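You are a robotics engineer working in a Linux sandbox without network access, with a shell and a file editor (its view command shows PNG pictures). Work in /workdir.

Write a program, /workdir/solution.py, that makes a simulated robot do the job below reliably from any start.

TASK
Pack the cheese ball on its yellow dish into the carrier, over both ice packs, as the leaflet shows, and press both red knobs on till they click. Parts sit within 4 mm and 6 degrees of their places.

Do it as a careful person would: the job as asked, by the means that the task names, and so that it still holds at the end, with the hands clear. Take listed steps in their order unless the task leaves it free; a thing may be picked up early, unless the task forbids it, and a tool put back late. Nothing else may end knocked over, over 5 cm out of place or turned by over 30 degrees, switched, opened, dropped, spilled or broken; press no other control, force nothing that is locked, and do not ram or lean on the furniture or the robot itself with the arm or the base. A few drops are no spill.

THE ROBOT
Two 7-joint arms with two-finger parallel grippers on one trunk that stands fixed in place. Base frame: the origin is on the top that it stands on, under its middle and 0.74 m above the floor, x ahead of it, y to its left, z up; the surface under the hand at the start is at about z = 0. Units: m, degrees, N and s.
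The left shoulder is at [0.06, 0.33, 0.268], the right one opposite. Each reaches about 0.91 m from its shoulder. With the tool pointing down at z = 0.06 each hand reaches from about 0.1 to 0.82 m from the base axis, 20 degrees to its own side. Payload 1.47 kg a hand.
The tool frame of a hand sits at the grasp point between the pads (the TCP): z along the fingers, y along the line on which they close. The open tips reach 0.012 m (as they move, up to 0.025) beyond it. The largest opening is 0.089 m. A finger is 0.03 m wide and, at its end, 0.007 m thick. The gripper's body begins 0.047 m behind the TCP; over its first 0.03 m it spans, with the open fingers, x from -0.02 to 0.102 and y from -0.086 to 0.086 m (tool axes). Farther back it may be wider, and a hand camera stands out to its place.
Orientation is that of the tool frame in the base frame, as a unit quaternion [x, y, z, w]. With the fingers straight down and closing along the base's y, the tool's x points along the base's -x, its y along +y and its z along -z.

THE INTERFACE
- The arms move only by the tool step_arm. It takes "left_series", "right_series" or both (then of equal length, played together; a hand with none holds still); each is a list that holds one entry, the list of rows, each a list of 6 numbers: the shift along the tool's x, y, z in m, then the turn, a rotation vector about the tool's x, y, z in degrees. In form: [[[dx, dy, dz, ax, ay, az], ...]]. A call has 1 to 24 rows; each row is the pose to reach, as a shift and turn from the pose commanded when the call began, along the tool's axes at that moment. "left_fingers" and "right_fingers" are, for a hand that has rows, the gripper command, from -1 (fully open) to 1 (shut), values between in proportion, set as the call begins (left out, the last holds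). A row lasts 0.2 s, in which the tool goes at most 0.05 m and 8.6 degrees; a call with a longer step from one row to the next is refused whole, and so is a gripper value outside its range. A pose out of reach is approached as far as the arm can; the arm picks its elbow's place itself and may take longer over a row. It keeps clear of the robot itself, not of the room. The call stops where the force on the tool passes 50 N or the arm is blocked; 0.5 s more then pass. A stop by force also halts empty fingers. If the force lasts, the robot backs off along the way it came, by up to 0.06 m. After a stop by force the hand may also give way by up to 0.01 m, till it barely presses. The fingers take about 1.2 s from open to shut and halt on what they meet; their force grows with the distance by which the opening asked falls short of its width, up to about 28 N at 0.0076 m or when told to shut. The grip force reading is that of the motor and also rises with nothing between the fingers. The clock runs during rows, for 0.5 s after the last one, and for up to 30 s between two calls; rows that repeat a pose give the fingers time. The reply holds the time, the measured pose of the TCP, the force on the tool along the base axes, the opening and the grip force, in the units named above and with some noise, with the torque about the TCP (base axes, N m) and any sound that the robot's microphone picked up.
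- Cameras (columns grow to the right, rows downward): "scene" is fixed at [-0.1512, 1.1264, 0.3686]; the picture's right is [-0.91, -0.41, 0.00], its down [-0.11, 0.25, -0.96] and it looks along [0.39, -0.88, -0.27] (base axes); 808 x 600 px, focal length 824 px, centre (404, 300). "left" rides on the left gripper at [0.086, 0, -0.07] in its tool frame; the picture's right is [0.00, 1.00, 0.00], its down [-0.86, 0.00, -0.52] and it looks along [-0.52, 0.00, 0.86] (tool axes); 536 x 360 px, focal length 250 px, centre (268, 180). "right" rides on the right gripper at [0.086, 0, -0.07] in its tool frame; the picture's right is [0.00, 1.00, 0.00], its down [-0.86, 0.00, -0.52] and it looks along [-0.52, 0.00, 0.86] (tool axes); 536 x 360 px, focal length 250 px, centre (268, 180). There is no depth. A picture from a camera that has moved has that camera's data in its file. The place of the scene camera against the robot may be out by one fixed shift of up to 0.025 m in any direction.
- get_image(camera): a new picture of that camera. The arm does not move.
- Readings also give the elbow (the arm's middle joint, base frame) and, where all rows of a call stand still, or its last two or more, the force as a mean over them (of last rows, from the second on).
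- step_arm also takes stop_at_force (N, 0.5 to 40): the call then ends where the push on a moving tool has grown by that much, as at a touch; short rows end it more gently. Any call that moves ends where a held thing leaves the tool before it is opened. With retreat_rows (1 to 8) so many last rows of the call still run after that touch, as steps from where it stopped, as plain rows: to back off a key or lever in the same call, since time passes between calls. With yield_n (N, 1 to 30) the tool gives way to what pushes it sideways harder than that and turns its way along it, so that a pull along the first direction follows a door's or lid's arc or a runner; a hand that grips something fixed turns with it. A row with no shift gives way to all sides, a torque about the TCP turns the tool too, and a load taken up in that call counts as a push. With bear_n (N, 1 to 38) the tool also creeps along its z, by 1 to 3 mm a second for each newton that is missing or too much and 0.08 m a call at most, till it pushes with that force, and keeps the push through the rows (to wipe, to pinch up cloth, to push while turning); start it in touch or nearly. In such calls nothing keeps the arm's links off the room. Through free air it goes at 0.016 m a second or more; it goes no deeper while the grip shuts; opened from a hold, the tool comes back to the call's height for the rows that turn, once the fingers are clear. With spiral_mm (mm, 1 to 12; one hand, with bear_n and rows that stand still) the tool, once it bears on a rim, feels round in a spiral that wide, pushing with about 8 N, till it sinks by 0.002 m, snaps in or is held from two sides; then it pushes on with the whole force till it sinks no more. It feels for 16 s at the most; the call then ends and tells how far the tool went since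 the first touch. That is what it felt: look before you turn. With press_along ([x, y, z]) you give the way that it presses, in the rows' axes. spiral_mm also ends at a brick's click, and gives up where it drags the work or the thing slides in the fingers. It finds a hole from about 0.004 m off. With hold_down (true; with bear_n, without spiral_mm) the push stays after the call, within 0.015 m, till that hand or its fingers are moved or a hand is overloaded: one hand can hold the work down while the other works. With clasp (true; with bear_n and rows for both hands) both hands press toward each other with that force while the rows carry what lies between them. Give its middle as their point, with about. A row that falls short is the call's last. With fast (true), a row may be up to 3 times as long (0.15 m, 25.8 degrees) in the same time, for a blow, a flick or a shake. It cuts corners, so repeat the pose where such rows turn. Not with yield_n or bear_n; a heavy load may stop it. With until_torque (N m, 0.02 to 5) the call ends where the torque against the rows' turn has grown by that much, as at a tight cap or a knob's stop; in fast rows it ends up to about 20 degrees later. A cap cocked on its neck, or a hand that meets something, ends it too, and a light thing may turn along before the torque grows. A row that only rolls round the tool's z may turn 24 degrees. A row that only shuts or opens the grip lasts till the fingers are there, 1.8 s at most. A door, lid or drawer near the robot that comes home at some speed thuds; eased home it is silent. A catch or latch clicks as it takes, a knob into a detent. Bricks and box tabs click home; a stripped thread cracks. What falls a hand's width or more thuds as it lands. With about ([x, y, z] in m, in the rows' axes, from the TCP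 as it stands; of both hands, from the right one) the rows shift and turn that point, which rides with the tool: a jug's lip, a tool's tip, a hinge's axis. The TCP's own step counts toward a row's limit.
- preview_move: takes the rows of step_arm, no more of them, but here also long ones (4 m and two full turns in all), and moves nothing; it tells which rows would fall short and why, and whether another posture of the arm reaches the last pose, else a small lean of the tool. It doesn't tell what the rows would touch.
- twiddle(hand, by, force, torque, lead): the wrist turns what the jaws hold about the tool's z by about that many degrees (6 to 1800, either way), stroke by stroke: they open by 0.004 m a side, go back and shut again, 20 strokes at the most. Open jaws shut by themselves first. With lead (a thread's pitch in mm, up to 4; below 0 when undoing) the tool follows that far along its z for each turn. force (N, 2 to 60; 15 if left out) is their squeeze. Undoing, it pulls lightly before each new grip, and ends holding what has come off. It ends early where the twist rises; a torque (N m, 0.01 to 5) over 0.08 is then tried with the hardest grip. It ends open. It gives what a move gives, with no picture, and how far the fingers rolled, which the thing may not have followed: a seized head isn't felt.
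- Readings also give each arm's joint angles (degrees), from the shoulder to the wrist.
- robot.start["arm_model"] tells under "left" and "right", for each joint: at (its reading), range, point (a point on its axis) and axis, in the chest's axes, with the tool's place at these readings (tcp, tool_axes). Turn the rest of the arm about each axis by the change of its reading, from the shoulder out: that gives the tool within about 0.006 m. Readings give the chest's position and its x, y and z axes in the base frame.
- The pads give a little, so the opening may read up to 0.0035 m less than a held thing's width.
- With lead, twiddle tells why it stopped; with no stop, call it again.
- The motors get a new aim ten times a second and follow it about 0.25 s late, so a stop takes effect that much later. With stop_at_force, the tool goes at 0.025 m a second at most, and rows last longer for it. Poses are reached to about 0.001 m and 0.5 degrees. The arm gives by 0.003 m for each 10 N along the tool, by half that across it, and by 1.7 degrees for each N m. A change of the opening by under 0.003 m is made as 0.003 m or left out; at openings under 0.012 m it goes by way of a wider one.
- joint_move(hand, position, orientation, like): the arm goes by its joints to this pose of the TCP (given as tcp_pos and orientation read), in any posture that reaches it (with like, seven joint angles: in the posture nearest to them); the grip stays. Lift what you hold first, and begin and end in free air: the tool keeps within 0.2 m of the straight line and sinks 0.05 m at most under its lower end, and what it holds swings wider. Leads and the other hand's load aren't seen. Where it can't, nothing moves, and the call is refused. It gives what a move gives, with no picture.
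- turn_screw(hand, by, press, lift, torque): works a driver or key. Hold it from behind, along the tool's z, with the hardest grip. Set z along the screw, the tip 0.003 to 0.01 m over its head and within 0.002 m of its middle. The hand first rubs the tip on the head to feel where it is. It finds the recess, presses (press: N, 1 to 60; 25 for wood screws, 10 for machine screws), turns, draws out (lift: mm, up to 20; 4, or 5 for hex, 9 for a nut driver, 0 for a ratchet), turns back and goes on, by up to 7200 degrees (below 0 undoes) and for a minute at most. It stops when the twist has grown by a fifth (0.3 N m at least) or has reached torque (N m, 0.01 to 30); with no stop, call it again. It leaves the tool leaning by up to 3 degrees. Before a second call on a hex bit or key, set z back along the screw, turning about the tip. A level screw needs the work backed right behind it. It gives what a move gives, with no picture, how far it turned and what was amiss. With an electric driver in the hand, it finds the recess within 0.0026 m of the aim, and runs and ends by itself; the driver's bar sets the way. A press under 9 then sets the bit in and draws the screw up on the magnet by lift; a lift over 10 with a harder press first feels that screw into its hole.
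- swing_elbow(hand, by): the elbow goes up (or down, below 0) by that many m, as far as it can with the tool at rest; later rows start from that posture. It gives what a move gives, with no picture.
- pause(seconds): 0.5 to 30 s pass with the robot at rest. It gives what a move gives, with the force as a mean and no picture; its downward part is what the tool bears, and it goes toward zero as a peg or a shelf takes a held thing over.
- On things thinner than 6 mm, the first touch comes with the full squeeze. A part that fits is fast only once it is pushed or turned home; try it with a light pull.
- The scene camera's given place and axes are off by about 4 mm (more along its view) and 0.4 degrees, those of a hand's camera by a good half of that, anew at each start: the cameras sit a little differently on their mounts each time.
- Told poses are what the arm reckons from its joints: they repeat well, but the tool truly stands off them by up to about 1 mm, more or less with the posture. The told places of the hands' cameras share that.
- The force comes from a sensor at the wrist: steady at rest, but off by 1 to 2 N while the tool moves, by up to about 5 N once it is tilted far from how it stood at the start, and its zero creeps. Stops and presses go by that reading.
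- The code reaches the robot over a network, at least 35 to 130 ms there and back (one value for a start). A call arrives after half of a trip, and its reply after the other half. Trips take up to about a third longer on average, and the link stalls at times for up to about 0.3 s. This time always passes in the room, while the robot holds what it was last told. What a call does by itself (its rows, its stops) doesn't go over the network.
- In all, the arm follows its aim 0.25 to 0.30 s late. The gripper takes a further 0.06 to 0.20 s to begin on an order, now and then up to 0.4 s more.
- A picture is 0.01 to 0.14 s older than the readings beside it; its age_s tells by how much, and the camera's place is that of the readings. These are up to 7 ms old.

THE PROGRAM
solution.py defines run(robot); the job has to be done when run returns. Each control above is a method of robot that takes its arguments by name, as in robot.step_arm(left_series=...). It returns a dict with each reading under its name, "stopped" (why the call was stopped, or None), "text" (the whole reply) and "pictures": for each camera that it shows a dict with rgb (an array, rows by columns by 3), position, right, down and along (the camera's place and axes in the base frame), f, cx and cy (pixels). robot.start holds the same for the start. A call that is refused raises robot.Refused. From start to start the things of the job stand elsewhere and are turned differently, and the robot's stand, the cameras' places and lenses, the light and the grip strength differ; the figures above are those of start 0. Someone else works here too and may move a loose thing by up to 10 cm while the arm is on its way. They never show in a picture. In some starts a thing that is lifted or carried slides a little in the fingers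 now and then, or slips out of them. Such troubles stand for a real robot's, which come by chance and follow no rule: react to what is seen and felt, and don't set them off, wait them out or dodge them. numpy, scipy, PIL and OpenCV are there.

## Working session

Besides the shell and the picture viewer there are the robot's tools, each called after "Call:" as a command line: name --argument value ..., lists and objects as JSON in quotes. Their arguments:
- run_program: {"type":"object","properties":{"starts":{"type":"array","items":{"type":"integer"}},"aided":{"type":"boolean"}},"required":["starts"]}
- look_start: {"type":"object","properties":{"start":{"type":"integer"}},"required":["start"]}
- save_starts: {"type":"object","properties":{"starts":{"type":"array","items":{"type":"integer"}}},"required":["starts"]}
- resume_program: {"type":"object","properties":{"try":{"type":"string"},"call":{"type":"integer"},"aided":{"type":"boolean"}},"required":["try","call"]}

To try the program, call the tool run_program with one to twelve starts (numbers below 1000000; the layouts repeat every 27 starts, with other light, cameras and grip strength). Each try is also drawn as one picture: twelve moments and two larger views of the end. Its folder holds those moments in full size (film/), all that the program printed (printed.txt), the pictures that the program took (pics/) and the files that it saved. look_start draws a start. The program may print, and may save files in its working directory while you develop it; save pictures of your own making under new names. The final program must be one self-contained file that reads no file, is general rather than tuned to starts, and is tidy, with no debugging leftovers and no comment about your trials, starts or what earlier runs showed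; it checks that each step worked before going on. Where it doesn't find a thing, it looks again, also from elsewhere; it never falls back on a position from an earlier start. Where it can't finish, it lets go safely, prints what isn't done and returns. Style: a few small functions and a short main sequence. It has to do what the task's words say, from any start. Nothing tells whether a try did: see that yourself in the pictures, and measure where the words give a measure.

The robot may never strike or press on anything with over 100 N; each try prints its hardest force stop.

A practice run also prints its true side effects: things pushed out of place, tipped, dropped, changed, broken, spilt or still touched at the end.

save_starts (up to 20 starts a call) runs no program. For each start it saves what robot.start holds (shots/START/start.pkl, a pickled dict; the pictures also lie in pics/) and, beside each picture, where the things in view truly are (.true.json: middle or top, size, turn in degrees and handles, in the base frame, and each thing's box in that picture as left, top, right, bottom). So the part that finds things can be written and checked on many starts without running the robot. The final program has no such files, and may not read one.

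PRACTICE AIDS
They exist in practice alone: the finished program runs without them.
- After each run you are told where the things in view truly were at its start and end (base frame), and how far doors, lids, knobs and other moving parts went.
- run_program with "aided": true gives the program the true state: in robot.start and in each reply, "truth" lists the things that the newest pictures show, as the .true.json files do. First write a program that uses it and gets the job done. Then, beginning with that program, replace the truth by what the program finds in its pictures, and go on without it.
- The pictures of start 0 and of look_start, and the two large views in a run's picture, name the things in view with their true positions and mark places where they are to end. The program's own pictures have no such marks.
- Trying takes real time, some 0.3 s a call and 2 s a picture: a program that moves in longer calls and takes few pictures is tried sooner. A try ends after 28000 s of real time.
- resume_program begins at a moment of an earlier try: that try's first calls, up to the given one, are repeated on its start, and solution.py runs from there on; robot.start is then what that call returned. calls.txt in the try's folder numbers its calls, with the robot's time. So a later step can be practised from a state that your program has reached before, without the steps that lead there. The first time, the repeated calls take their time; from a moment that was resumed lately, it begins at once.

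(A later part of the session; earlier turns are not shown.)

```bash
cd /workdir && wc -l src/*.py && cat src/a_head.py src/b_arm.py src/c_move.py
```

```text
   69 src/a_head.py
  149 src/b_arm.py
  169 src/c_move.py
  147 src/d_parts.py
  240 src/e_see.py
  130 src/f_cell.py
  255 src/g_job.py
 1159 total
"""Packs the cheese ball carrier: two ice packs, shelf, dish, dome and two knobs."""
import copy
import heapq
import itertools
from dataclasses import dataclass, replace

import cv2
import numpy as np
from scipy.ndimage import maximum_filter1d
from scipy.spatial.transform import Rotation


class Trouble(Exception):
    """A step did not work out."""


# ---------------------------------------------------------------- poses

def turn(axis, degrees):
    """Rotation matrices about a coordinate axis, for any array of angles."""
    angle = np.radians(degrees)
    i, j = (axis + 1) % 3, (axis + 2) % 3
    matrix = np.zeros(np.shape(angle) + (3, 3))
    matrix[..., axis, axis] = 1
    matrix[..., i, i] = matrix[..., j, j] = np.cos(angle)
    matrix[..., j, i] = np.sin(angle)
    matrix[..., i, j] = -np.sin(angle)
    return matrix


def pose(x=0.0, y=0.0, z=0.0, yaw=0.0, pitch=0.0, roll=0.0):
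    matrix = np.eye(4)
    matrix[:3, :3] = turn(2, yaw) @ turn(1, pitch) @ turn(0, roll)
    matrix[:3, 3] = x, y, z
    return matrix


def nudge(step):
    """The pose for a shift (m) and a rotation vector (rad)."""
    matrix = pose(*step[:3])
    matrix[:3, :3] = Rotation.from_rotvec(step[3:]).as_matrix()
    return matrix


def carry(frame, points):
    return np.asarray(points, float) @ frame[:3, :3].T + frame[:3, 3]


def raised(frame, height):
    return pose(z=height) @ frame


def yaw_of(frame):
    return np.degrees(np.arctan2(frame[1, 0], frame[0, 0]))


def wrap(degrees, period=360.0):
    return (degrees + period / 2) % period - period / 2


def gap(a, b):
    """Distance (m) and angle (degrees) between two poses."""
    angle = Rotation.from_matrix(a[:3, :3].T @ b[:3, :3]).magnitude()
    return np.linalg.norm(a[:3, 3] - b[:3, 3]), np.degrees(angle)


inv = np.linalg.inv
DOWN = pose(pitch=180)


# ---------------------------------------------------------------- the arm's shape

# The right arm's chain; the left arm is its mirror image.
LINKS = np.array([[0, 0, 0], [0, 0, 0], [0, 0, 0], [.0525, 0, .293], [-.0775, 0, .3425],
                  [0, 0, 0], [-.076, 0, .247]])
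# The joints are kept within these angles, where the arm is not twisted round itself.
LOW = np.array([-130, -75, -110, 23, -85, 2, -175])
HIGH = np.array([140, 90, 110, 181, 85, 170, 175])
PARKED = np.array([80, 8, -80, 50, 0, 128, 0.0])
WIDE_OPEN = .089
# How far the links from the upper arm to the hand may stand off the posture that was asked for.
SWAY = (.005, .02, .02, .01, .005, 0)
# Capsules round the links: joint frame, one end, other end, radius.
HULL = [(0, (0, 0, -.25), (0, 0, 0), .047), (0, (0, 0, 0), (0, .09, 0), .05),
        (1, (0, .09, 0), (0, .085, .11), .048), (1, (0, .085, .11), (0, 0, .12), .048),
        (2, (0, 0, .12), (0, 0, .2), .048), (2, (0, 0, .2), (.0525, 0, .293), .046),
        (2, (.0525, 0, .293), (.0525, -.08, .293), .046),
        (3, (0, -.08, 0), (-.0775, -.07, .08), .042), (3, (-.0775, -.07, .08), (-.0775, 0, .09), .042),
        (3, (-.0775, 0, .09), (-.0775, 0, .19), .042),
        (4, (0, 0, -.15), (0, -.06, -.07), .033), (4, (0, -.06, -.07), (0, -.06, 0), .035),
        (5, (0, -.04, 0), (0, .025, 0), .041), (5, (0, 0, 0), (-.076, 0, 0), .041),
        (5, (-.076, 0, 0), (-.076, 0, .09), .041),
        (6, (0, -.015, -.125), (0, .015, -.125), .039), (6, (0, -.025, -.092), (0, .025, -.092), .03),
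        (6, (.04, 0, -.105), (.086, 0, -.07), .012), (6, (.087, -.004, -.07), (.087, .004, -.07), .019)]


def beads(start, end, radius):
    """A capsule as a row of spheres: x, y, z, radius."""
    count = int(np.ceil(np.linalg.norm(np.subtract(end, start)) / (.8 * radius))) + 1
    return np.linspace([*start, radius], [*end, radius], count)


def tip_reach(opening):
    """How far the fingertips reach beyond the TCP at this opening."""
    return np.sqrt(.055 ** 2 - (opening / 2 - .009) ** 2) - .030


def chain(joints):
    """Origins and axes of the seven joint frames, seen from the shoulder; the last is the tool."""
    place, axes, frames = np.zeros(3), np.eye(3), []
    for j, link in enumerate(LINKS):
        place = place + axes @ link
        axes = axes @ turn(1 if j % 2 else 2, joints[..., j] + 180 * (j == 6))
        frames.append((place, axes))
    return frames


def solve(tool, rolls):
    """Joint angles [roll, branch, 7] for a tool pose seen from the shoulder; NaN if there are none."""
    rolls = np.asarray(rolls, float)
    hand = tool[:3, :3] @ turn(2, -rolls - 180)
    wrist = tool[:3, 3] - hand @ LINKS[6]
    upper, fore = LINKS[3], LINKS[4]
    bend = (np.sum(wrist ** 2, 1) - upper @ upper - fore @ fore) / (
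        2 * np.linalg.norm(upper) * np.linalg.norm(fore))
    found = []
    with np.errstate(invalid="ignore"):
        q4 = np.degrees(np.arccos(bend) + np.arctan(upper[0] / upper[2]) - np.arctan(fore[0] / fore[2]))
        in_fore = turn(1, -q4) @ upper + fore
        in_hand = np.einsum("nij,ni->nj", hand, wrist)
        swing = np.arccos(in_fore[:, 2] / np.hypot(in_hand[:, 0], in_hand[:, 2]))
    for sign in (1, -1):
        q6 = np.degrees(sign * swing - np.arctan2(in_hand[:, 0], in_hand[:, 2]))
        bent = np.einsum("nij,nj->ni", turn(1, q6), in_hand)
        q5 = np.degrees(np.arctan2(0, in_fore[:, 0]) - np.arctan2(bent[:, 1], bent[:, 0]))
        m = hand @ turn(1, -q6) @ turn(2, -q5) @ turn(1, -q4)
        q1, q3 = np.degrees([np.arctan2(m[:, 1, 2], m[:, 0, 2]), np.arctan2(m[:, 2, 1], -m[:, 2, 0])])
        q2 = np.degrees(np.arccos(np.clip(m[:, 2, 2], -1, 1)))
        found += [[q1, q2, q3, q4, q5, q6, rolls], [q1 + 180, -q2, q3 + 180, q4, q5, q6, rolls]]
    joints = wrap(np.transpose(found, (2, 0, 1)))
    joints[~np.all((joints > LOW + 4) & (joints < HIGH - 4), axis=2)] = np.nan
    return joints


def strain(joints):
    """How awkward postures are: twisted, nearly stretched or folded, or close to a joint's end."""
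    room = np.minimum(joints - LOW, HIGH - joints)
    return (np.sum(np.maximum(0, 1 - room / 25) ** 2, -1) + np.maximum(0, 1 - (joints[..., 3] - 23) / 30) ** 2
            + np.sum((joints[..., [0, 2, 4]] / [250, 130, 180]) ** 2, -1))


def box_distance(points, boxes):
    """Distance of each point from the nearest of the boxes (pose, half sizes)."""
    nearest = np.full(points.shape[:-1], np.inf)
    for frame, half in boxes:
        out = np.abs((points - frame[:3, 3]) @ frame[:3, :3]) - half
        inside = np.minimum(out.max(-1), 0)
        nearest = np.minimum(nearest, np.sqrt(np.sum(np.maximum(out, 0) ** 2, -1)) + inside)
    return nearest


def sphere_distance(a, b):
    """Least distance between two sets of spheres [..., n, 4] and [..., m, 4]."""
    pa, pb = a[..., :3], np.swapaxes(b[..., :3], -1, -2)
    square = np.sum(pa ** 2, -1)[..., None] + np.sum(pb ** 2, -2)[..., None, :] - 2 * pa @ pb
    return (np.sqrt(np.maximum(square, 0)) - a[..., 3:] - b[..., None, :, 3]).min((-1, -2))


class Shape:
    """Kinematics and collision spheres of one arm."""

    def __init__(self, side, shoulder):
        self.mirror = np.diag([1.0, 1.0 if side == "right" else -1.0, 1.0, 1.0])
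        self.root = pose(*shoulder) @ self.mirror
        self.hull = [np.vstack([beads(*c[1:]) for c in HULL if c[0] == j]) for j in range(7)]

    def tool(self, joints):
        frame = np.eye(4)
        frame[:3, 3], frame[:3, :3] = chain(joints)[-1]
        return self.root @ frame @ self.mirror

    def postures(self, tool, rolls):
        return solve(inv(self.root) @ tool @ self.mirror, rolls)

    def nearest(self, tool, like):
        """The posture for a tool pose that is closest to a given one, or None."""
        joints = self.postures(tool, like[6] + np.arange(-40, 41, 2)).reshape(-1, 7)
        away = np.linalg.norm(joints - like, axis=1)
        return None if np.isnan(away).all() else joints[np.nanargmin(away)]

    def spheres(self, joints, opening=WIDE_OPEN, load=()):
        """Spheres in the room for each joint frame, and last for the fingers and their load."""
        side, tip = opening / 2, tip_reach(opening)
        knuckles = beads((0, -side - .022, -.067), (0, side + .022, -.067), .02)
        fingers = [beads((x, s * (side + .004), tip - .008), (x, s * (side + .012), -.04), .008)
                   for x in (-.008, .008) for s in (1, -1)]
        local = [*self.hull[:6], np.vstack([self.hull[6], knuckles]),
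                 np.vstack([*fingers, np.reshape(load, (-1, 4))]) @ self.mirror]
        frames = chain(joints)
        groups = []
        for (place, axes), balls in zip(frames + frames[-1:], local):
            centres = carry(self.root, place[..., None, :] + balls[:, :3] @ np.swapaxes(axes, -1, -2))
            radii = np.broadcast_to(balls[:, 3:], centres.shape[:-1] + (1,))
            groups.append(np.concatenate([centres, radii], -1))
        return groups

    def clearance(self, joints, space, opening=WIDE_OPEN, load=()):
        """Least distance of the arm in these postures [n, 7] from itself and its surroundings."""
        groups = self.spheres(joints, opening, load)
        limb, hand = np.concatenate(groups[1:7], 1), groups[7]
        sway = np.concatenate([np.full(group.shape[1], SWAY[j]) for j, group in enumerate(groups[1:7])])
        limb_gap = box_distance(limb[..., :3], space["solid"] + space["work"]) - limb[..., 3] - sway
        hand_gap = box_distance(hand[..., :3], space["solid"]) - hand[..., 3]
        return np.min([limb_gap.min(1), hand_gap.min(1),
                       sphere_distance(np.concatenate(groups[1:], 1), space["robot"]),
                       sphere_distance(np.concatenate(groups[4:], 1), np.concatenate(groups[:3], 1)),
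                       sphere_distance(np.concatenate(groups[6:], 1), np.concatenate(groups[3:5], 1))], 0)


# ---------------------------------------------------------------- moving

CRUISE = .175       # the hand and its load cross the table above this height
ROLLS = np.arange(-170, 171, 5.0)


def shortest(nodes, passable, verdicts):
    """The shortest chain of nodes from the first to the second; links are tested only when needed."""
    def length(i, j):
        return np.linalg.norm(nodes[i] - nodes[j])
    queue, done = [(0.0, 0.0, [0])], set()
    while queue:
        _, cost, path = heapq.heappop(queue)
        link, last = tuple(path[-2:]), path[-1]
        if last in done:
            continue
        if len(link) == 2 and link not in verdicts:
            verdicts[link] = passable(nodes[link[0]], nodes[last])
        if not verdicts.get(link, True):
            continue
        if last == 1:
            return [nodes[i] for i in path]
        done.add(last)
        for other in set(range(len(nodes))) - done:
            total = cost + length(last, other) + 20
            heapq.heappush(queue, (total + length(other, 1), total, path + [other]))
    return None


class Arm(Shape):
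    """One arm: its latest readings, its plans and its moves."""

    def __init__(self, robot, side):
        chest = robot.start["chest position"]
        super().__init__(side, np.add(chest, robot.start["arm_model"][side]["point"][0]))
        self.robot, self.side, self.held, self.heard = robot, side, None, ""
        self.note(robot.start)

    def note(self, reply):
        def read(name):
            return np.array(reply[f"{self.side}_{name}"], float)
        self.at = pose(*read("tcp_pos"))
        self.at[:3, :3] = Rotation.from_quat(read("orientation")).as_matrix()
        self.joints, self.opening = read("joint angles"), float(read("gripper_width"))
        self.heard += str(reply.get("heard", ""))
        if self.held and self.opening < self.held.kind.width - .004:
            lost, self.held = self.held, None
            raise Trouble(f"the {lost.kind.name} slipped out of the fingers")
        return reply.get("stopped")

    @property
    def load(self):
        return self.held.kind.beads(self.held.frame) if self.held else ()

    def look(self):
        return View(self.robot.get_image(camera=self.side)["pictures"][self.side], self)

    def step(self, rows, opening=None, **options):
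        options[f"{self.side}_series"] = [np.asarray(rows, float).tolist()]
        if opening is not None:
            options[f"{self.side}_fingers"] = float(np.clip(1 - 2 * opening / WIDE_OPEN, -1, 1))
        return self.note(self.robot.step_arm(**options))

    def glide(self, *targets, stride=.012, **options):
        """Goes straight through these poses; returns why it was stopped, if it was."""
        rows = [np.zeros(6)]
        for target in targets:
            way = inv(self.at) @ target
            row = np.r_[way[:3, 3], Rotation.from_matrix(way[:3, :3]).as_rotvec(degrees=True)]
            count = np.linalg.norm((row - rows[-1]) / ([stride] * 3 + [4] * 3))
            rows += list(np.linspace(rows[-1], row, min(int(count) + 1, 25 - len(rows) - len(targets)) + 1)[1:])
        return self.step(rows[1:] + rows[-1:], **options)

    def set_fingers(self, opening):
        self.step(np.zeros((2, 6)), opening)

    def top_of(self, tool, load=()):
        """The pose above this one from which the hand can cross the table."""
        balls = np.vstack([[0, 0, .02, .015], np.reshape(load, (-1, 4))])
        rise = CRUISE - np.min(carry(tool, balls[:, :3])[:, 2] - balls[:, 3])
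        if rise < .005:
            return tool
        top = raised(tool, rise)
        out = carry(top, (0, 0, -.247)) - self.root[:3, 3]
        reach = np.hypot(*out[:2])
        limit = .076 + np.sqrt(max(.625 ** 2 - out[2] ** 2, 0))
        top[:2, 3] -= out[:2] / reach * max(0, reach - limit)
        return top

    def station(self, tools, space, opening=WIDE_OPEN, load=()):
        """The best run of postures through poses that lie one above the other: (cost, postures)."""
        runs = [self.postures(tools[0], ROLLS)]
        for tool in tools[1:]:
            options = self.postures(tool, ROLLS)
            jump = np.nan_to_num(np.abs(options[:, None] - runs[-1][:, :, None]).max(-1), nan=999)
            chosen = np.take_along_axis(options, jump.argmin(-1)[..., None], 1)
            runs.append(np.where(jump.min(-1)[..., None] < 50, chosen, np.nan))
        runs = np.stack(runs, 2).reshape(-1, len(tools), 7)
        runs = runs[~np.isnan(runs).any((1, 2))]
        if not len(runs):
            return np.inf, None
        runs = runs[np.argsort(strain(runs).max(1))[:40]]
        clear = self.clearance(runs.reshape(-1, 7), space, opening, load).reshape(len(runs), -1).min(1)
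        cost = np.where(clear > .003, strain(runs).max(1) + 3 * np.maximum(0, 1 - clear / .035) ** 2, np.inf)
        return cost.min(), runs[cost.argmin()]

    def waypoint(self, like, level, dice):
        """A random high posture near a given one; a held part stays as level as it is in the pose level."""
        like = like + dice.normal(0, 15, 7)
        tool = self.tool(like)
        place = pose(*tool[:2, 3], np.clip(tool[2, 3] + dice.uniform(0, .1), .25, .6), yaw_of(tool))
        tilt = pose(yaw=-yaw_of(level)) @ level if self.held else pose(roll=180)
        place[:3, :3] = place[:3, :3] @ tilt[:3, :3]
        return self.nearest(place, like)

    def route(self, start, goal, space):
        """Postures that lead from one high posture to another, by way of random ones where needed."""
        space = dict(space, solid=space["solid"] + [box((-9, 9), (-9, 9), (-1, CRUISE - .045))])
        ends, load, level = np.array([start, goal]), self.load, self.tool(start)
        tight = self.clearance(ends, space, self.opening, load) - .004

        def passable(a, b):
            line = np.linspace(a, b, int(np.abs(b - a).max() / 3) + 2)
            if self.held and np.min(chain(line)[-1][1][:, 2] @ (level @ self.mirror)[2, :3]) < .8:
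                return False
            needed = np.min(tight + margin / 40 * np.abs(line[:, None] - ends).max(2), 1)
            return np.all(self.clearance(line, space, self.opening, load) > np.minimum(needed, margin))

        dice, nodes = np.random.default_rng(0), [start, goal]
        for margin in (.02, .01, 0):
            verdicts = {}
            for _ in range(4):
                path = shortest(nodes, passable, verdicts)
                if path:
                    return path
                more = [self.waypoint(start + share * (goal - start), level, dice) for share in dice.random(20)]
                nodes += [node for node in more if node is not None and passable(node, node)]
        raise Trouble(f"there is no free way for the {self.side} arm")

    def turn_to(self, joints):
        tool = self.tool(joints)
        try:
            return self.note(self.robot.joint_move(
                hand=self.side, position=tool[:3, 3].tolist(), like=joints.tolist(),
                orientation=Rotation.from_matrix(tool[:3, :3]).as_quat().tolist()))
        except self.robot.Refused as refusal:
            raise Trouble(f"the {self.side} arm refused a move: {refusal}") from None

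    def swing(self, goal):
        """Goes to a posture by the joints, in pieces short enough to keep to the planned line."""
        way = np.abs(goal - self.joints)
        if way.max() < 1 or (way.max() < 12 and gap(self.at, self.tool(goal))[0] < .003):
            return
        for joints in np.linspace(self.joints, goal, int(np.max(way / ([60] * 6 + [120]))) + 2)[1:]:
            before = self.joints
            stopped = self.turn_to(joints)
            if stopped:
                self.turn_to(before)
                raise Trouble(f"the {self.side} arm was {stopped}")

    def travel(self, postures, space):
        """Rises, crosses the table to the first of these postures and goes on through the others."""
        top = self.top_of(self.at, self.load)
        top = self.joints if top is self.at else self.nearest(top, self.joints)
        if top is None:
            raise Trouble(f"the {self.side} arm cannot rise")
        for joints in self.route(top, postures[0], space) + list(postures[1:]):
            self.swing(joints)
```

```bash
cd /workdir && cat src/d_parts.py src/e_see.py
```

```text
# ---------------------------------------------------------------- the parts

def ring(radius, z, x=0.0, y=0.0, count=24):
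    angle = np.linspace(0, 2 * np.pi, count, endpoint=False)
    return np.c_[x + radius * np.cos(angle), y + radius * np.sin(angle), np.full(count, z)]


def slab(half_x, half_y, corner, *heights):
    """Level rectangles with rounded corners, one at each height."""
    return np.vstack([ring(corner, z, sx * (half_x - corner), sy * (half_y - corner), 20)
                      for z in heights for sx in (1, -1) for sy in (1, -1)])


def orb(radius, x, z):
    return np.vstack([ring(radius * np.cos(a), z + radius * np.sin(a), x, count=20)
                      for a in np.linspace(-1.4, 1.4, 11)])


def block(xs, ys, zs):
    return np.array(list(itertools.product(xs, ys, zs)), float)


def piece(colour, *corners):
    return [(colour, np.vstack(corners))]


def pair(colour, *corners):
    """A piece and its twin half a turn away."""
    return [(colour, np.vstack(corners) * (s, s, 1)) for s in (1, -1)]


def box(xs, ys, zs):
    """A box between these bounds as (pose, half sizes)."""
    low, high = np.transpose([xs, ys, zs])
    return pose(*(low + high) / 2), (high - low) / 2


def upright(half_x, half_y, top, bottom=0.0):
    return box((-half_x, half_x), (-half_y, half_y), (bottom, top))


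@dataclass(eq=False)
class Kind:
    """What a part is like. Its frame lies under its middle, with x along its length."""
    name: str
    pieces: list            # convex pieces whose outlines can be seen: (colour, corners)
    boxes: list             # what to keep clear of
    level: float            # height at which its outline is looked for
    period: int = 180       # the turn after which it looks the same
    seats: tuple = ()       # its places in the base's frame
    turns: tuple = (0, 180)     # the ways round in which it is put there
    guide: list = None      # the pieces by which the base is followed while it is put there
    pinches: tuple = ()     # places for the fingertips: (x, height)
    leans: tuple = (0, -10, 10, -20, 20, -30, 30, 40)       # of the hand, about the line on which it closes
    width: float = 0.0      # between the fingers
    ajar: float = 0.0       # the opening with which it is approached
    slack: float = .016     # how far the fingers open to let it go
    lift: float = .06       # how far it goes straight up or down
    back: float = 0.0       # how far the hand draws back over the seat to bring the base's end into view

    def holds(self):
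        """Ways to hold it, the plainest first: (cost, the tool's pose in its frame)."""
        ways = []
        for (x, height), lean in itertools.product(self.pinches, self.leans):
            tips = pose(x, 0, height + .015 * abs(np.sin(np.radians(lean)))) @ DOWN @ pose(pitch=lean)
            cost = abs(lean) / 25 + 10 * abs(x - self.pinches[0][0])
            ways.append((cost, tips @ pose(z=-tip_reach(self.width))))
        return sorted(ways, key=lambda way: way[0])

    def beads(self, frame):
        """Small spheres along its edges when it stands in this frame."""
        points = []
        for middle, half in self.boxes:
            grid = block(*[np.linspace(-h, h, int(2 * h / .04) + 2) for h in half])
            points.append(carry(frame @ middle, grid[np.isclose(np.abs(grid), half).sum(1) > 1]))
        return np.pad(np.vstack(points), ((0, 0), (0, 1)), constant_values=.002)


def tub(colour):
    return (piece(colour, slab(.110, .085, .014, .0405, .0057), slab(.106, .080, .010, 0))
            + pair(colour, block((.108, .1487), (-.0217, .0217), (.035, .0405))))


def holes(radius, x, y):
    return pair("hole", ring(radius, 0, x, y), ring(radius, .004, x, y))


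def tabs(z):
    return pair("white", block((.110, .149), (-.0203, .0203), (z, z + .004)))


PINS = pair("teal", ring(.0042, .044, .133), ring(.0042, .0587, .133), ring(.002, .061, .133))
BASE = Kind("base", tub("teal") + PINS,
            [upright(.110, .085, .041), upright(.149, .022, .041, .034), upright(.138, .005, .061, .04)], .03)
PACK = Kind("ice pack", piece("blue", slab(.0748, .0262, .0054, .0022, .019), slab(.0726, .024, .003, 0, .0212)),
            [upright(.075, .0265, .022)], .012,
            seats=(pose(0, .04, .005), pose(0, -.04, .005)), guide=BASE.pieces,
            pinches=((0, .009), (-.015, .009), (.015, .009)), width=.053, ajar=.075, slack=.005, back=.045)
SHELF = Kind("shelf", piece("white", slab(.1047, .0796, .010, 0, .004))
             + holes(.0086, .078, .052) + holes(.0086, .078, -.052)
             + pair("cover", block((.08, .1), (-.003, .003), (.004, .036))),
             [upright(.105, .080, .012), upright(.100, .003, .036)], .004,
             seats=(pose(z=.030),), guide=BASE.pieces, pinches=((-.087, .012),), width=.006, ajar=.035)
DISH = Kind("dish", piece("yellow", *[ring(r, z, count=48) for r, z in ((.05, .0023), (.0574, .012), (.0574, .014))])
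            + pair("yellow", *[block([x], (-.0027, .0027), [z]) for x, z in
                               ((.0555, .051), (.0733, .051), (.0735, .0236), (.051, .008))])
            + piece("cover", orb(.044, 0, .051)),
            [upright(.057, .040, .014), upright(.040, .057, .014), upright(.038, .038, .095),
             upright(.074, .003, .051)], .02,
            seats=(pose(z=.034),), guide=BASE.pieces,
            pinches=((-.0645, .028),), leans=(0, -10, -20, -30), width=.006, ajar=.035)
DOME = Kind("dome", piece("teal", orb(.0063, -.033, .1274), orb(.0063, .033, .1274))
            + pair("teal", orb(.0063, .033, .1274), orb(.0063, .040, .1205))
            + pair("teal", orb(.0063, .040, .1205), ring(.0063, .098, .040))
            + tabs(0) + holes(.0051, .133, 0)
            + piece("clear", slab(.110, .085, .014, 0), slab(.1038, .0784, .0133, .096)),
            [upright(.104, .080, .100), upright(.110, .085, .030), upright(.149, .020, .005),
             upright(.046, .006, .137)], .122,
            seats=(pose(z=.0405),), guide=tub("misty") + PINS,
            pinches=((0, .116),), width=.013, ajar=.045, lift=.11)
KNOB = Kind("knob", piece("red", ring(.0117, .0178), ring(.0117, .0208), ring(.0105, .022))
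            + piece("red", ring(.0102, 0), ring(.0102, .018)),
            [upright(.012, .012, .022)], .012, period=20,
            seats=(pose(-.133, 0, .047), pose(.133, 0, .047, yaw=180)), turns=(0, -15, 15), guide=tabs(.0405) + PINS,
            pinches=((0, .007),), leans=(0, -10, -20, -30), width=.024, ajar=.05)
LEAFLET = Kind("leaflet", piece("white", *[block([.57 * z], (-.21, .21), [z]) for z in (0, .04, .265)]),
               [(pose(.0755, 0, .133, pitch=29.7), np.array([.004, .215, .155]))], 0.0, period=360)
CLOSED = replace(BASE, level=.1625,
                 pieces=[(colour, corners + (0, 0, .0405)) for colour, corners in DOME.pieces] + tub("misty"))
ORDER = (PACK, SHELF, DISH, DOME, KNOB)


@dataclass(eq=False)
class Part:
    """A part and its pose: in the room, or in the tool's frame while it is held."""
    kind: Kind
    frame: np.ndarray
    held: bool = False

    def boxes(self):
        return [(self.frame @ frame, half) for frame, half in self.kind.boxes]

    def twins(self):
        """The frames in which it looks the same."""
        return [self.frame @ pose(yaw=yaw) for yaw in range(0, 360, self.kind.period)]


# ---------------------------------------------------------------- seeing

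# For each colour: the mix of R, G and B that shows its edges, its hue and how far that may be off.
COLOURS = {"teal": ((-1, .5, .5), 186, 11), "blue": ((-1, 0, 1), 209, 11),
           "red": ((1, -.5, -.5), 3, 10), "yellow": ((.5, .5, -1), 44, 7)}
# Faint tints, which have no hue to go by: the dome's clear wall, and teal that is seen through it.
TINTS = {"clear": (-1, 0, 1), "misty": (-1, .5, .5)}
# How far a pose may be expected to be off: shifts in m, then turns in rad.
CAMERA_SPREAD = np.array([.002, .002, .002, .004, .004, .004])
ANYWHERE = np.array([.03, .03, .0003, .001, .001, .3])
RESTING = np.array([.008, .008, .0003, .001, .001, .02])
ASKEW = np.array([.01, .01, .003, .03, .03, .1])
IN_HAND = np.array([.002, .0003, .0007, .005, .012, .005])
SLIDING = np.array([.008, .0003, .005, .005, .1, .005])
TABLE_WIDTH = 1.18
CELL = .004
GRID = np.moveaxis(np.mgrid[-.1:.9:CELL, -.9:.9:CELL, 0:1], 0, -1)[:, :, 0]


def finger_blocks(opening):
    side, tip = opening / 2, tip_reach(opening)
    finger = [*block((-.0165, .0165), (side - .002, side + .010), [tip + .002]),
              *block((-.0165, .0165), (side - .002, side + .016), [tip - .055])]
    knuckle = block((-.021, .021), (side - .008, side + .04), (tip - .048, -.065))
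    return [np.array(corners) * (1, s, 1) for corners in (finger, knuckle) for s in (1, -1)]


def sample(image, pixels, border=0):
    x, y = np.float32(pixels[..., 0]), np.float32(pixels[..., 1])
    return cv2.remap(image, x, y, cv2.INTER_LINEAR, borderValue=border)


class View:
    """A white-balanced picture with its camera, and the fingers that hide part of it."""

    def __init__(self, picture, arm):
        rgb = picture["rgb"].astype(np.float32) + 1
        _, saturation, value = cv2.split(cv2.cvtColor(rgb / 256, cv2.COLOR_RGB2HSV))
        grey = rgb[(saturation < .3) & (value > .25)]
        if len(grey):
            rgb /= np.median(grey / grey.mean(1, keepdims=True), 0)
        self.rgb, self.side, self.tool, self.layers = cv2.GaussianBlur(rgb, (0, 0), .7), arm.side, arm.at, {}
        self.focal, self.centre = picture["f"], np.array([picture["cx"], picture["cy"]]) - .5
        self.camera = pose(*picture["position"])
        axes = np.transpose([picture["right"], picture["down"], picture["along"]])
        self.camera[:3, :3] = Rotation.from_matrix(axes).as_matrix()
        self.hidden = np.zeros(rgb.shape[:2], np.uint8)
        self.cover(finger_blocks(arm.opening), arm.at)

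    def pixels(self, points):
        """Pixels of points that are given in the camera's frame."""
        return self.centre + self.focal * points[..., :2] / np.maximum(points[..., 2:], .005)

    def hide(self, part):
        self.cover([corners for _, corners in part.kind.pieces], self.tool @ part.frame if part.held else part.frame)

    def cover(self, blocks, frame):
        for corners in blocks:
            hull = cv2.convexHull(self.pixels(carry(inv(self.camera) @ frame, corners)).astype(np.int32))
            cv2.fillConvexPoly(self.hidden, hull, 1)
            cv2.polylines(self.hidden, [hull], True, 1, 5)

    def layer(self, colour):
        """A picture that is high on this colour, and the mask of the pixels that have it."""
        if colour not in self.layers:
            if colour in COLOURS:
                mix, wanted, slack = COLOURS[colour]
                hue, saturation, value = cv2.split(cv2.cvtColor(self.rgb / 256, cv2.COLOR_RGB2HSV))
                mask = (np.abs(wrap(hue - wanted)) < slack) & (saturation > .3) & (value > .06)
                self.layers[colour] = self.rgb @ np.float32(mix) / 150, mask.astype(np.float32)
            elif colour in TINTS:
                self.layers[colour] = cv2.GaussianBlur(self.rgb @ np.float32(TINTS[colour]), (0, 0), 1.2) / 30, None
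            else:
                self.layers[colour] = np.log(self.rgb[..., :2].sum(2) + 20) * (-1 if colour == "hole" else 1), None
        return self.layers[colour]

    def slopes_on(self, colour, height):
        """A colour's sharp edges on a level plane as gradients of like strength; NaN out of sight."""
        image, mask = self.layer(colour)
        spots = self.pixels(carry(inv(self.camera), GRID + (0, 0, height)))
        flat = sample(image if mask is None else mask, spots, np.nan)
        flat[sample(self.hidden, spots, 1) > 0] = np.nan
        slopes = np.array(np.gradient(flat))
        if mask is None:
            slopes -= [cv2.medianBlur(np.nan_to_num(slope), 5) for slope in slopes]
        return slopes / (np.hypot(*slopes) + (.04 if mask is None else .2))


def edge_map(views, colour, height):
    slopes = np.array([view.slopes_on(colour, height) for view in views])
    return np.nansum(slopes, 0) / np.sqrt(np.maximum(np.isfinite(slopes).sum(0), 1))


def outline(view, pieces):
    """Visible points on the outlines of pieces in the camera's frame: (colour, points, pixels, normals)."""
    hulls = []
    for colour, corners in pieces:
        spots = view.pixels(corners)
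        order = cv2.convexHull(spots.astype(np.float32), returnPoints=False).ravel()
        if colour == "hole":        # one sees through it only where its two rims overlap
            order = (order + len(corners) // 2) % len(corners)
        sides = np.roll(spots[order], -1, 0) - spots[order]
        lengths = np.linalg.norm(sides, axis=1) + 1e-9
        normals = np.c_[sides[:, 1], -sides[:, 0]] / lengths[:, None]
        if corners[:, 2].min() > .02 and len(order) > 2:
            hulls.append((colour, corners[order], np.sum(spots[order] * normals, 1), lengths, normals))
    for hull in hulls:
        colour, corners, _, lengths, normals = hull
        along = np.interp(np.arange(1, lengths.sum(), 2.5), np.r_[0, lengths.cumsum()], np.arange(len(lengths) + 1))
        side, share = along.astype(int), (along % 1)[:, None]
        points = corners[side] * (1 - share) + np.roll(corners, -1, 0)[side] * share
        spots, normals = view.pixels(points), normals[side]
        seen = np.all((spots > 3) & (spots < np.array(view.hidden.shape[::-1]) - 4), 1) & (colour != "cover")
        seen[seen] = view.hidden[spots[seen, 1].astype(int), spots[seen, 0].astype(int)] == 0
        for other in hulls:
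            if other is not hull and other[0] in (colour, "cover"):
                outside = ((spots + 2 * normals) @ other[4].T - other[2]).max(1)
                seen &= outside > (3 if other[0] == "cover" else 0)
        if seen.any():
            yield colour, points[seen], spots[seen], normals[seen]


def edge_offsets(view, colour, spots, normals, reach):
    """How far along each normal the colour ends, in pixels; NaN where it shows no edge."""
    steps = np.arange(-reach - 3, reach + 4)
    lines = spots[:, None] + steps[:, None] * normals[:, None]
    image, mask = view.layer(colour)
    profile = sample(image, lines, np.nan)
    fall = np.nan_to_num(profile[:, 1:-3] - profile[:, 3:-1])
    merit = fall * np.exp(-.5 * (steps[2:-2] / reach) ** 2) * (sample(view.hidden, lines, 1)[:, 2:-2] == 0)
    if mask is not None:
        share = sample(mask, lines)
        merit *= share[:, :-4] - share[:, 4:] > .4
    best = merit[:, 1:-1].argmax(1) + 1
    before, peak, after, chosen = (a[np.arange(len(spots)), best + k]
                                   for a, k in ((fall, -1), (fall, 0), (fall, 1), (merit, 0)))
    fine = np.clip((after - before) / np.maximum(4 * peak - 2 * before - 2 * after, 1e-6), -1, 1)
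    return np.where((chosen > 0) & (peak > .035), steps[2:-2][best] + fine, np.nan)


def edge_equations(view, error, part, change, screens, reach):
    """For points on a part's outline: how far their edges lie off, and how they move with camera and part."""
    room = inv(view.camera @ nudge(error))
    pivot = room @ (view.tool if part.held else part.frame) @ nudge(change)
    placed = pivot @ part.frame if part.held else pivot
    pieces = [(colour, carry(placed, corners)) for colour, corners in part.kind.pieces]
    for screen in screens:
        placed = room @ (view.tool @ screen.frame if screen.held else screen.frame)
        pieces += [("cover", carry(placed, corners)) for colour, corners in screen.kind.pieces if colour != "clear"]
    for colour, points, spots, normals in outline(view, pieces):
        pull = view.focal / points[:, 2:] * np.c_[normals, -np.sum(normals * points[:, :2], 1) / points[:, 2]]
        yield (edge_offsets(view, colour, spots, normals, reach), -np.c_[pull, np.cross(points, pull)],
               np.c_[pull @ pivot[:3, :3], np.cross(points - pivot[:3, 3], pull) @ pivot[:3, :3]])


def fit(views, spreads, screens=(), reaches=(10, 6, 3, 2)):
    """Moves parts (the keys of spreads) till their outlines lie on the edges in the views.

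    The errors of the cameras' places are found along with them. Screens are parts that may hide
    the others, foremost first. Returns for each part the share of its outline that lies on an edge,
    along its ends or along its sides, whichever is less.
    """
    slots = {key: slice(6 * i, 6 * i + 6) for i, key in enumerate([*spreads, "left", "right"])}
    spread = np.concatenate([*spreads.values(), CAMERA_SPREAD, CAMERA_SPREAD])
    values = np.zeros(len(spread))
    for reach in reaches:
        misses, slopes, owners = [np.zeros(0)], [np.zeros((0, len(values)))], []
        for part, view in ((part, view) for part in spreads for view in (views[-1:] if part.held else views)):
            before = list(itertools.takewhile(lambda screen: screen is not part, screens))
            for miss, by_camera, by_part in edge_equations(view, values[slots[view.side]], part,
                                                           values[slots[part]], before, reach):
                misses.append(miss)
                slopes.append(np.zeros((len(miss), len(values))))
                slopes[-1][:, slots[part]], slopes[-1][:, slots[view.side]] = by_part, by_camera
                owners += [part] * len(miss)
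        misses, slopes = np.nan_to_num(np.concatenate(misses), nan=1e4), np.vstack(slopes)
        step = np.zeros(len(values))
        for scale in np.geomspace(reach, max(reach / 5, .6), 5):
            weights = .2 / (1 + ((misses - slopes @ step) / scale) ** 2) ** 2
            step = np.linalg.solve(slopes.T @ (slopes * weights[:, None]) + np.diag(spread ** -2),
                                   slopes.T @ (weights * misses) - values / spread ** 2)
        values = values + step
    shares = {}
    for part in spreads:
        change = nudge(values[slots[part]])
        part.frame = change @ part.frame if part.held else part.frame @ change
        own = np.array([owner is part for owner in owners], bool)
        hits = np.abs(misses - slopes @ step)[own] < 1.3
        ends = np.argmax(np.abs(slopes[own, slots[part]][:, :2]), 1) == 0
        shares[part] = min(hits.sum() / (12 if part.kind is KNOB else 50),
                           *((hits[side].sum() + 3) / (side.sum() + 3) for side in (ends, ~ends)))
    return shares


def guesses(views, kind, count, allowed):
    """Poses on the table at which the footprint of a part matches the views best."""
    colour = kind.pieces[0][0]
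    field = edge_map(views, colour, kind.level)
    bulge = cv2.GaussianBlur(-np.gradient(field[0], axis=0) - np.gradient(field[1], axis=1), (0, 0), 1)
    footprint = [corners[np.abs(corners[:, 2] - kind.level) < .05] for name, corners in kind.pieces if name == colour]
    yaws = {20: [0], 180: range(0, 180, 5), 360: range(-12, 13, 3)}[kind.period]
    half = int(np.linalg.norm(np.vstack(footprint)[:, :2], axis=1).max() / CELL) + 2
    scores = []
    for yaw in yaws:
        stamp = np.zeros((2 * half + 1,) * 2, np.float32)
        for corners in footprint:
            spots = (carry(pose(yaw=yaw), corners)[:, 1::-1] / CELL + half) * 16
            cv2.fillConvexPoly(stamp, cv2.convexHull(spots.astype(np.int32)), 1, shift=4)
        scores.append(cv2.filter2D(bulge, -1, stamp, borderType=cv2.BORDER_CONSTANT))
    best, turned = np.max(scores, 0), np.argmax(scores, 0)
    peaks = np.argwhere((best == cv2.dilate(best, np.ones((9, 9)))) & (best > .4))
    frames = (pose(*GRID[i, j, :2], yaw=yaws[turned[i, j]])
              for i, j in sorted(peaks, key=lambda peak: -best[tuple(peak)]))
    return list(itertools.islice(filter(allowed, frames), count))


def detect(views, kind, count, allowed):
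    """Up to so many parts of this kind that show on the table, the clearest first."""
    shares = {}
    for frame in guesses(views, kind, 6, allowed):
        shares.update(fit(views, {Part(kind, frame): ANYWHERE}))
    found, apart = [], .02 if kind is KNOB else .045
    for part in sorted(shares, key=shares.get, reverse=True):
        if shares[part] > .42 and all(gap(part.frame, other.frame)[0] > apart for other in found):
            found.append(part)
    return found[:count]


def table_edges(views):
    """Where the table top ends, as dark lines show it: its far edge, and its right and left edges."""
    def darkness(slope):
        return maximum_filter1d(np.maximum(np.convolve(slope, [1, 1, 0, -1, -1], "same"), 0), 3)
    slopes = edge_map(views, "white", 0)
    xs, ys, width = GRID[:, 0, 0], GRID[0, :, 1], round(TABLE_WIDTH / CELL)
    lines = darkness(slopes[1, (xs > 0) & (xs < .65)].mean(0))
    right = np.argmax(lines[:-width] * lines[width:] * (ys[:-width] < -.42) * (ys[width:] > .35))
    lines = darkness(slopes[0, :, right:right + width].mean(1))
    return xs[np.argmax(lines * (xs > .6))], ys[right], ys[right + width]
```

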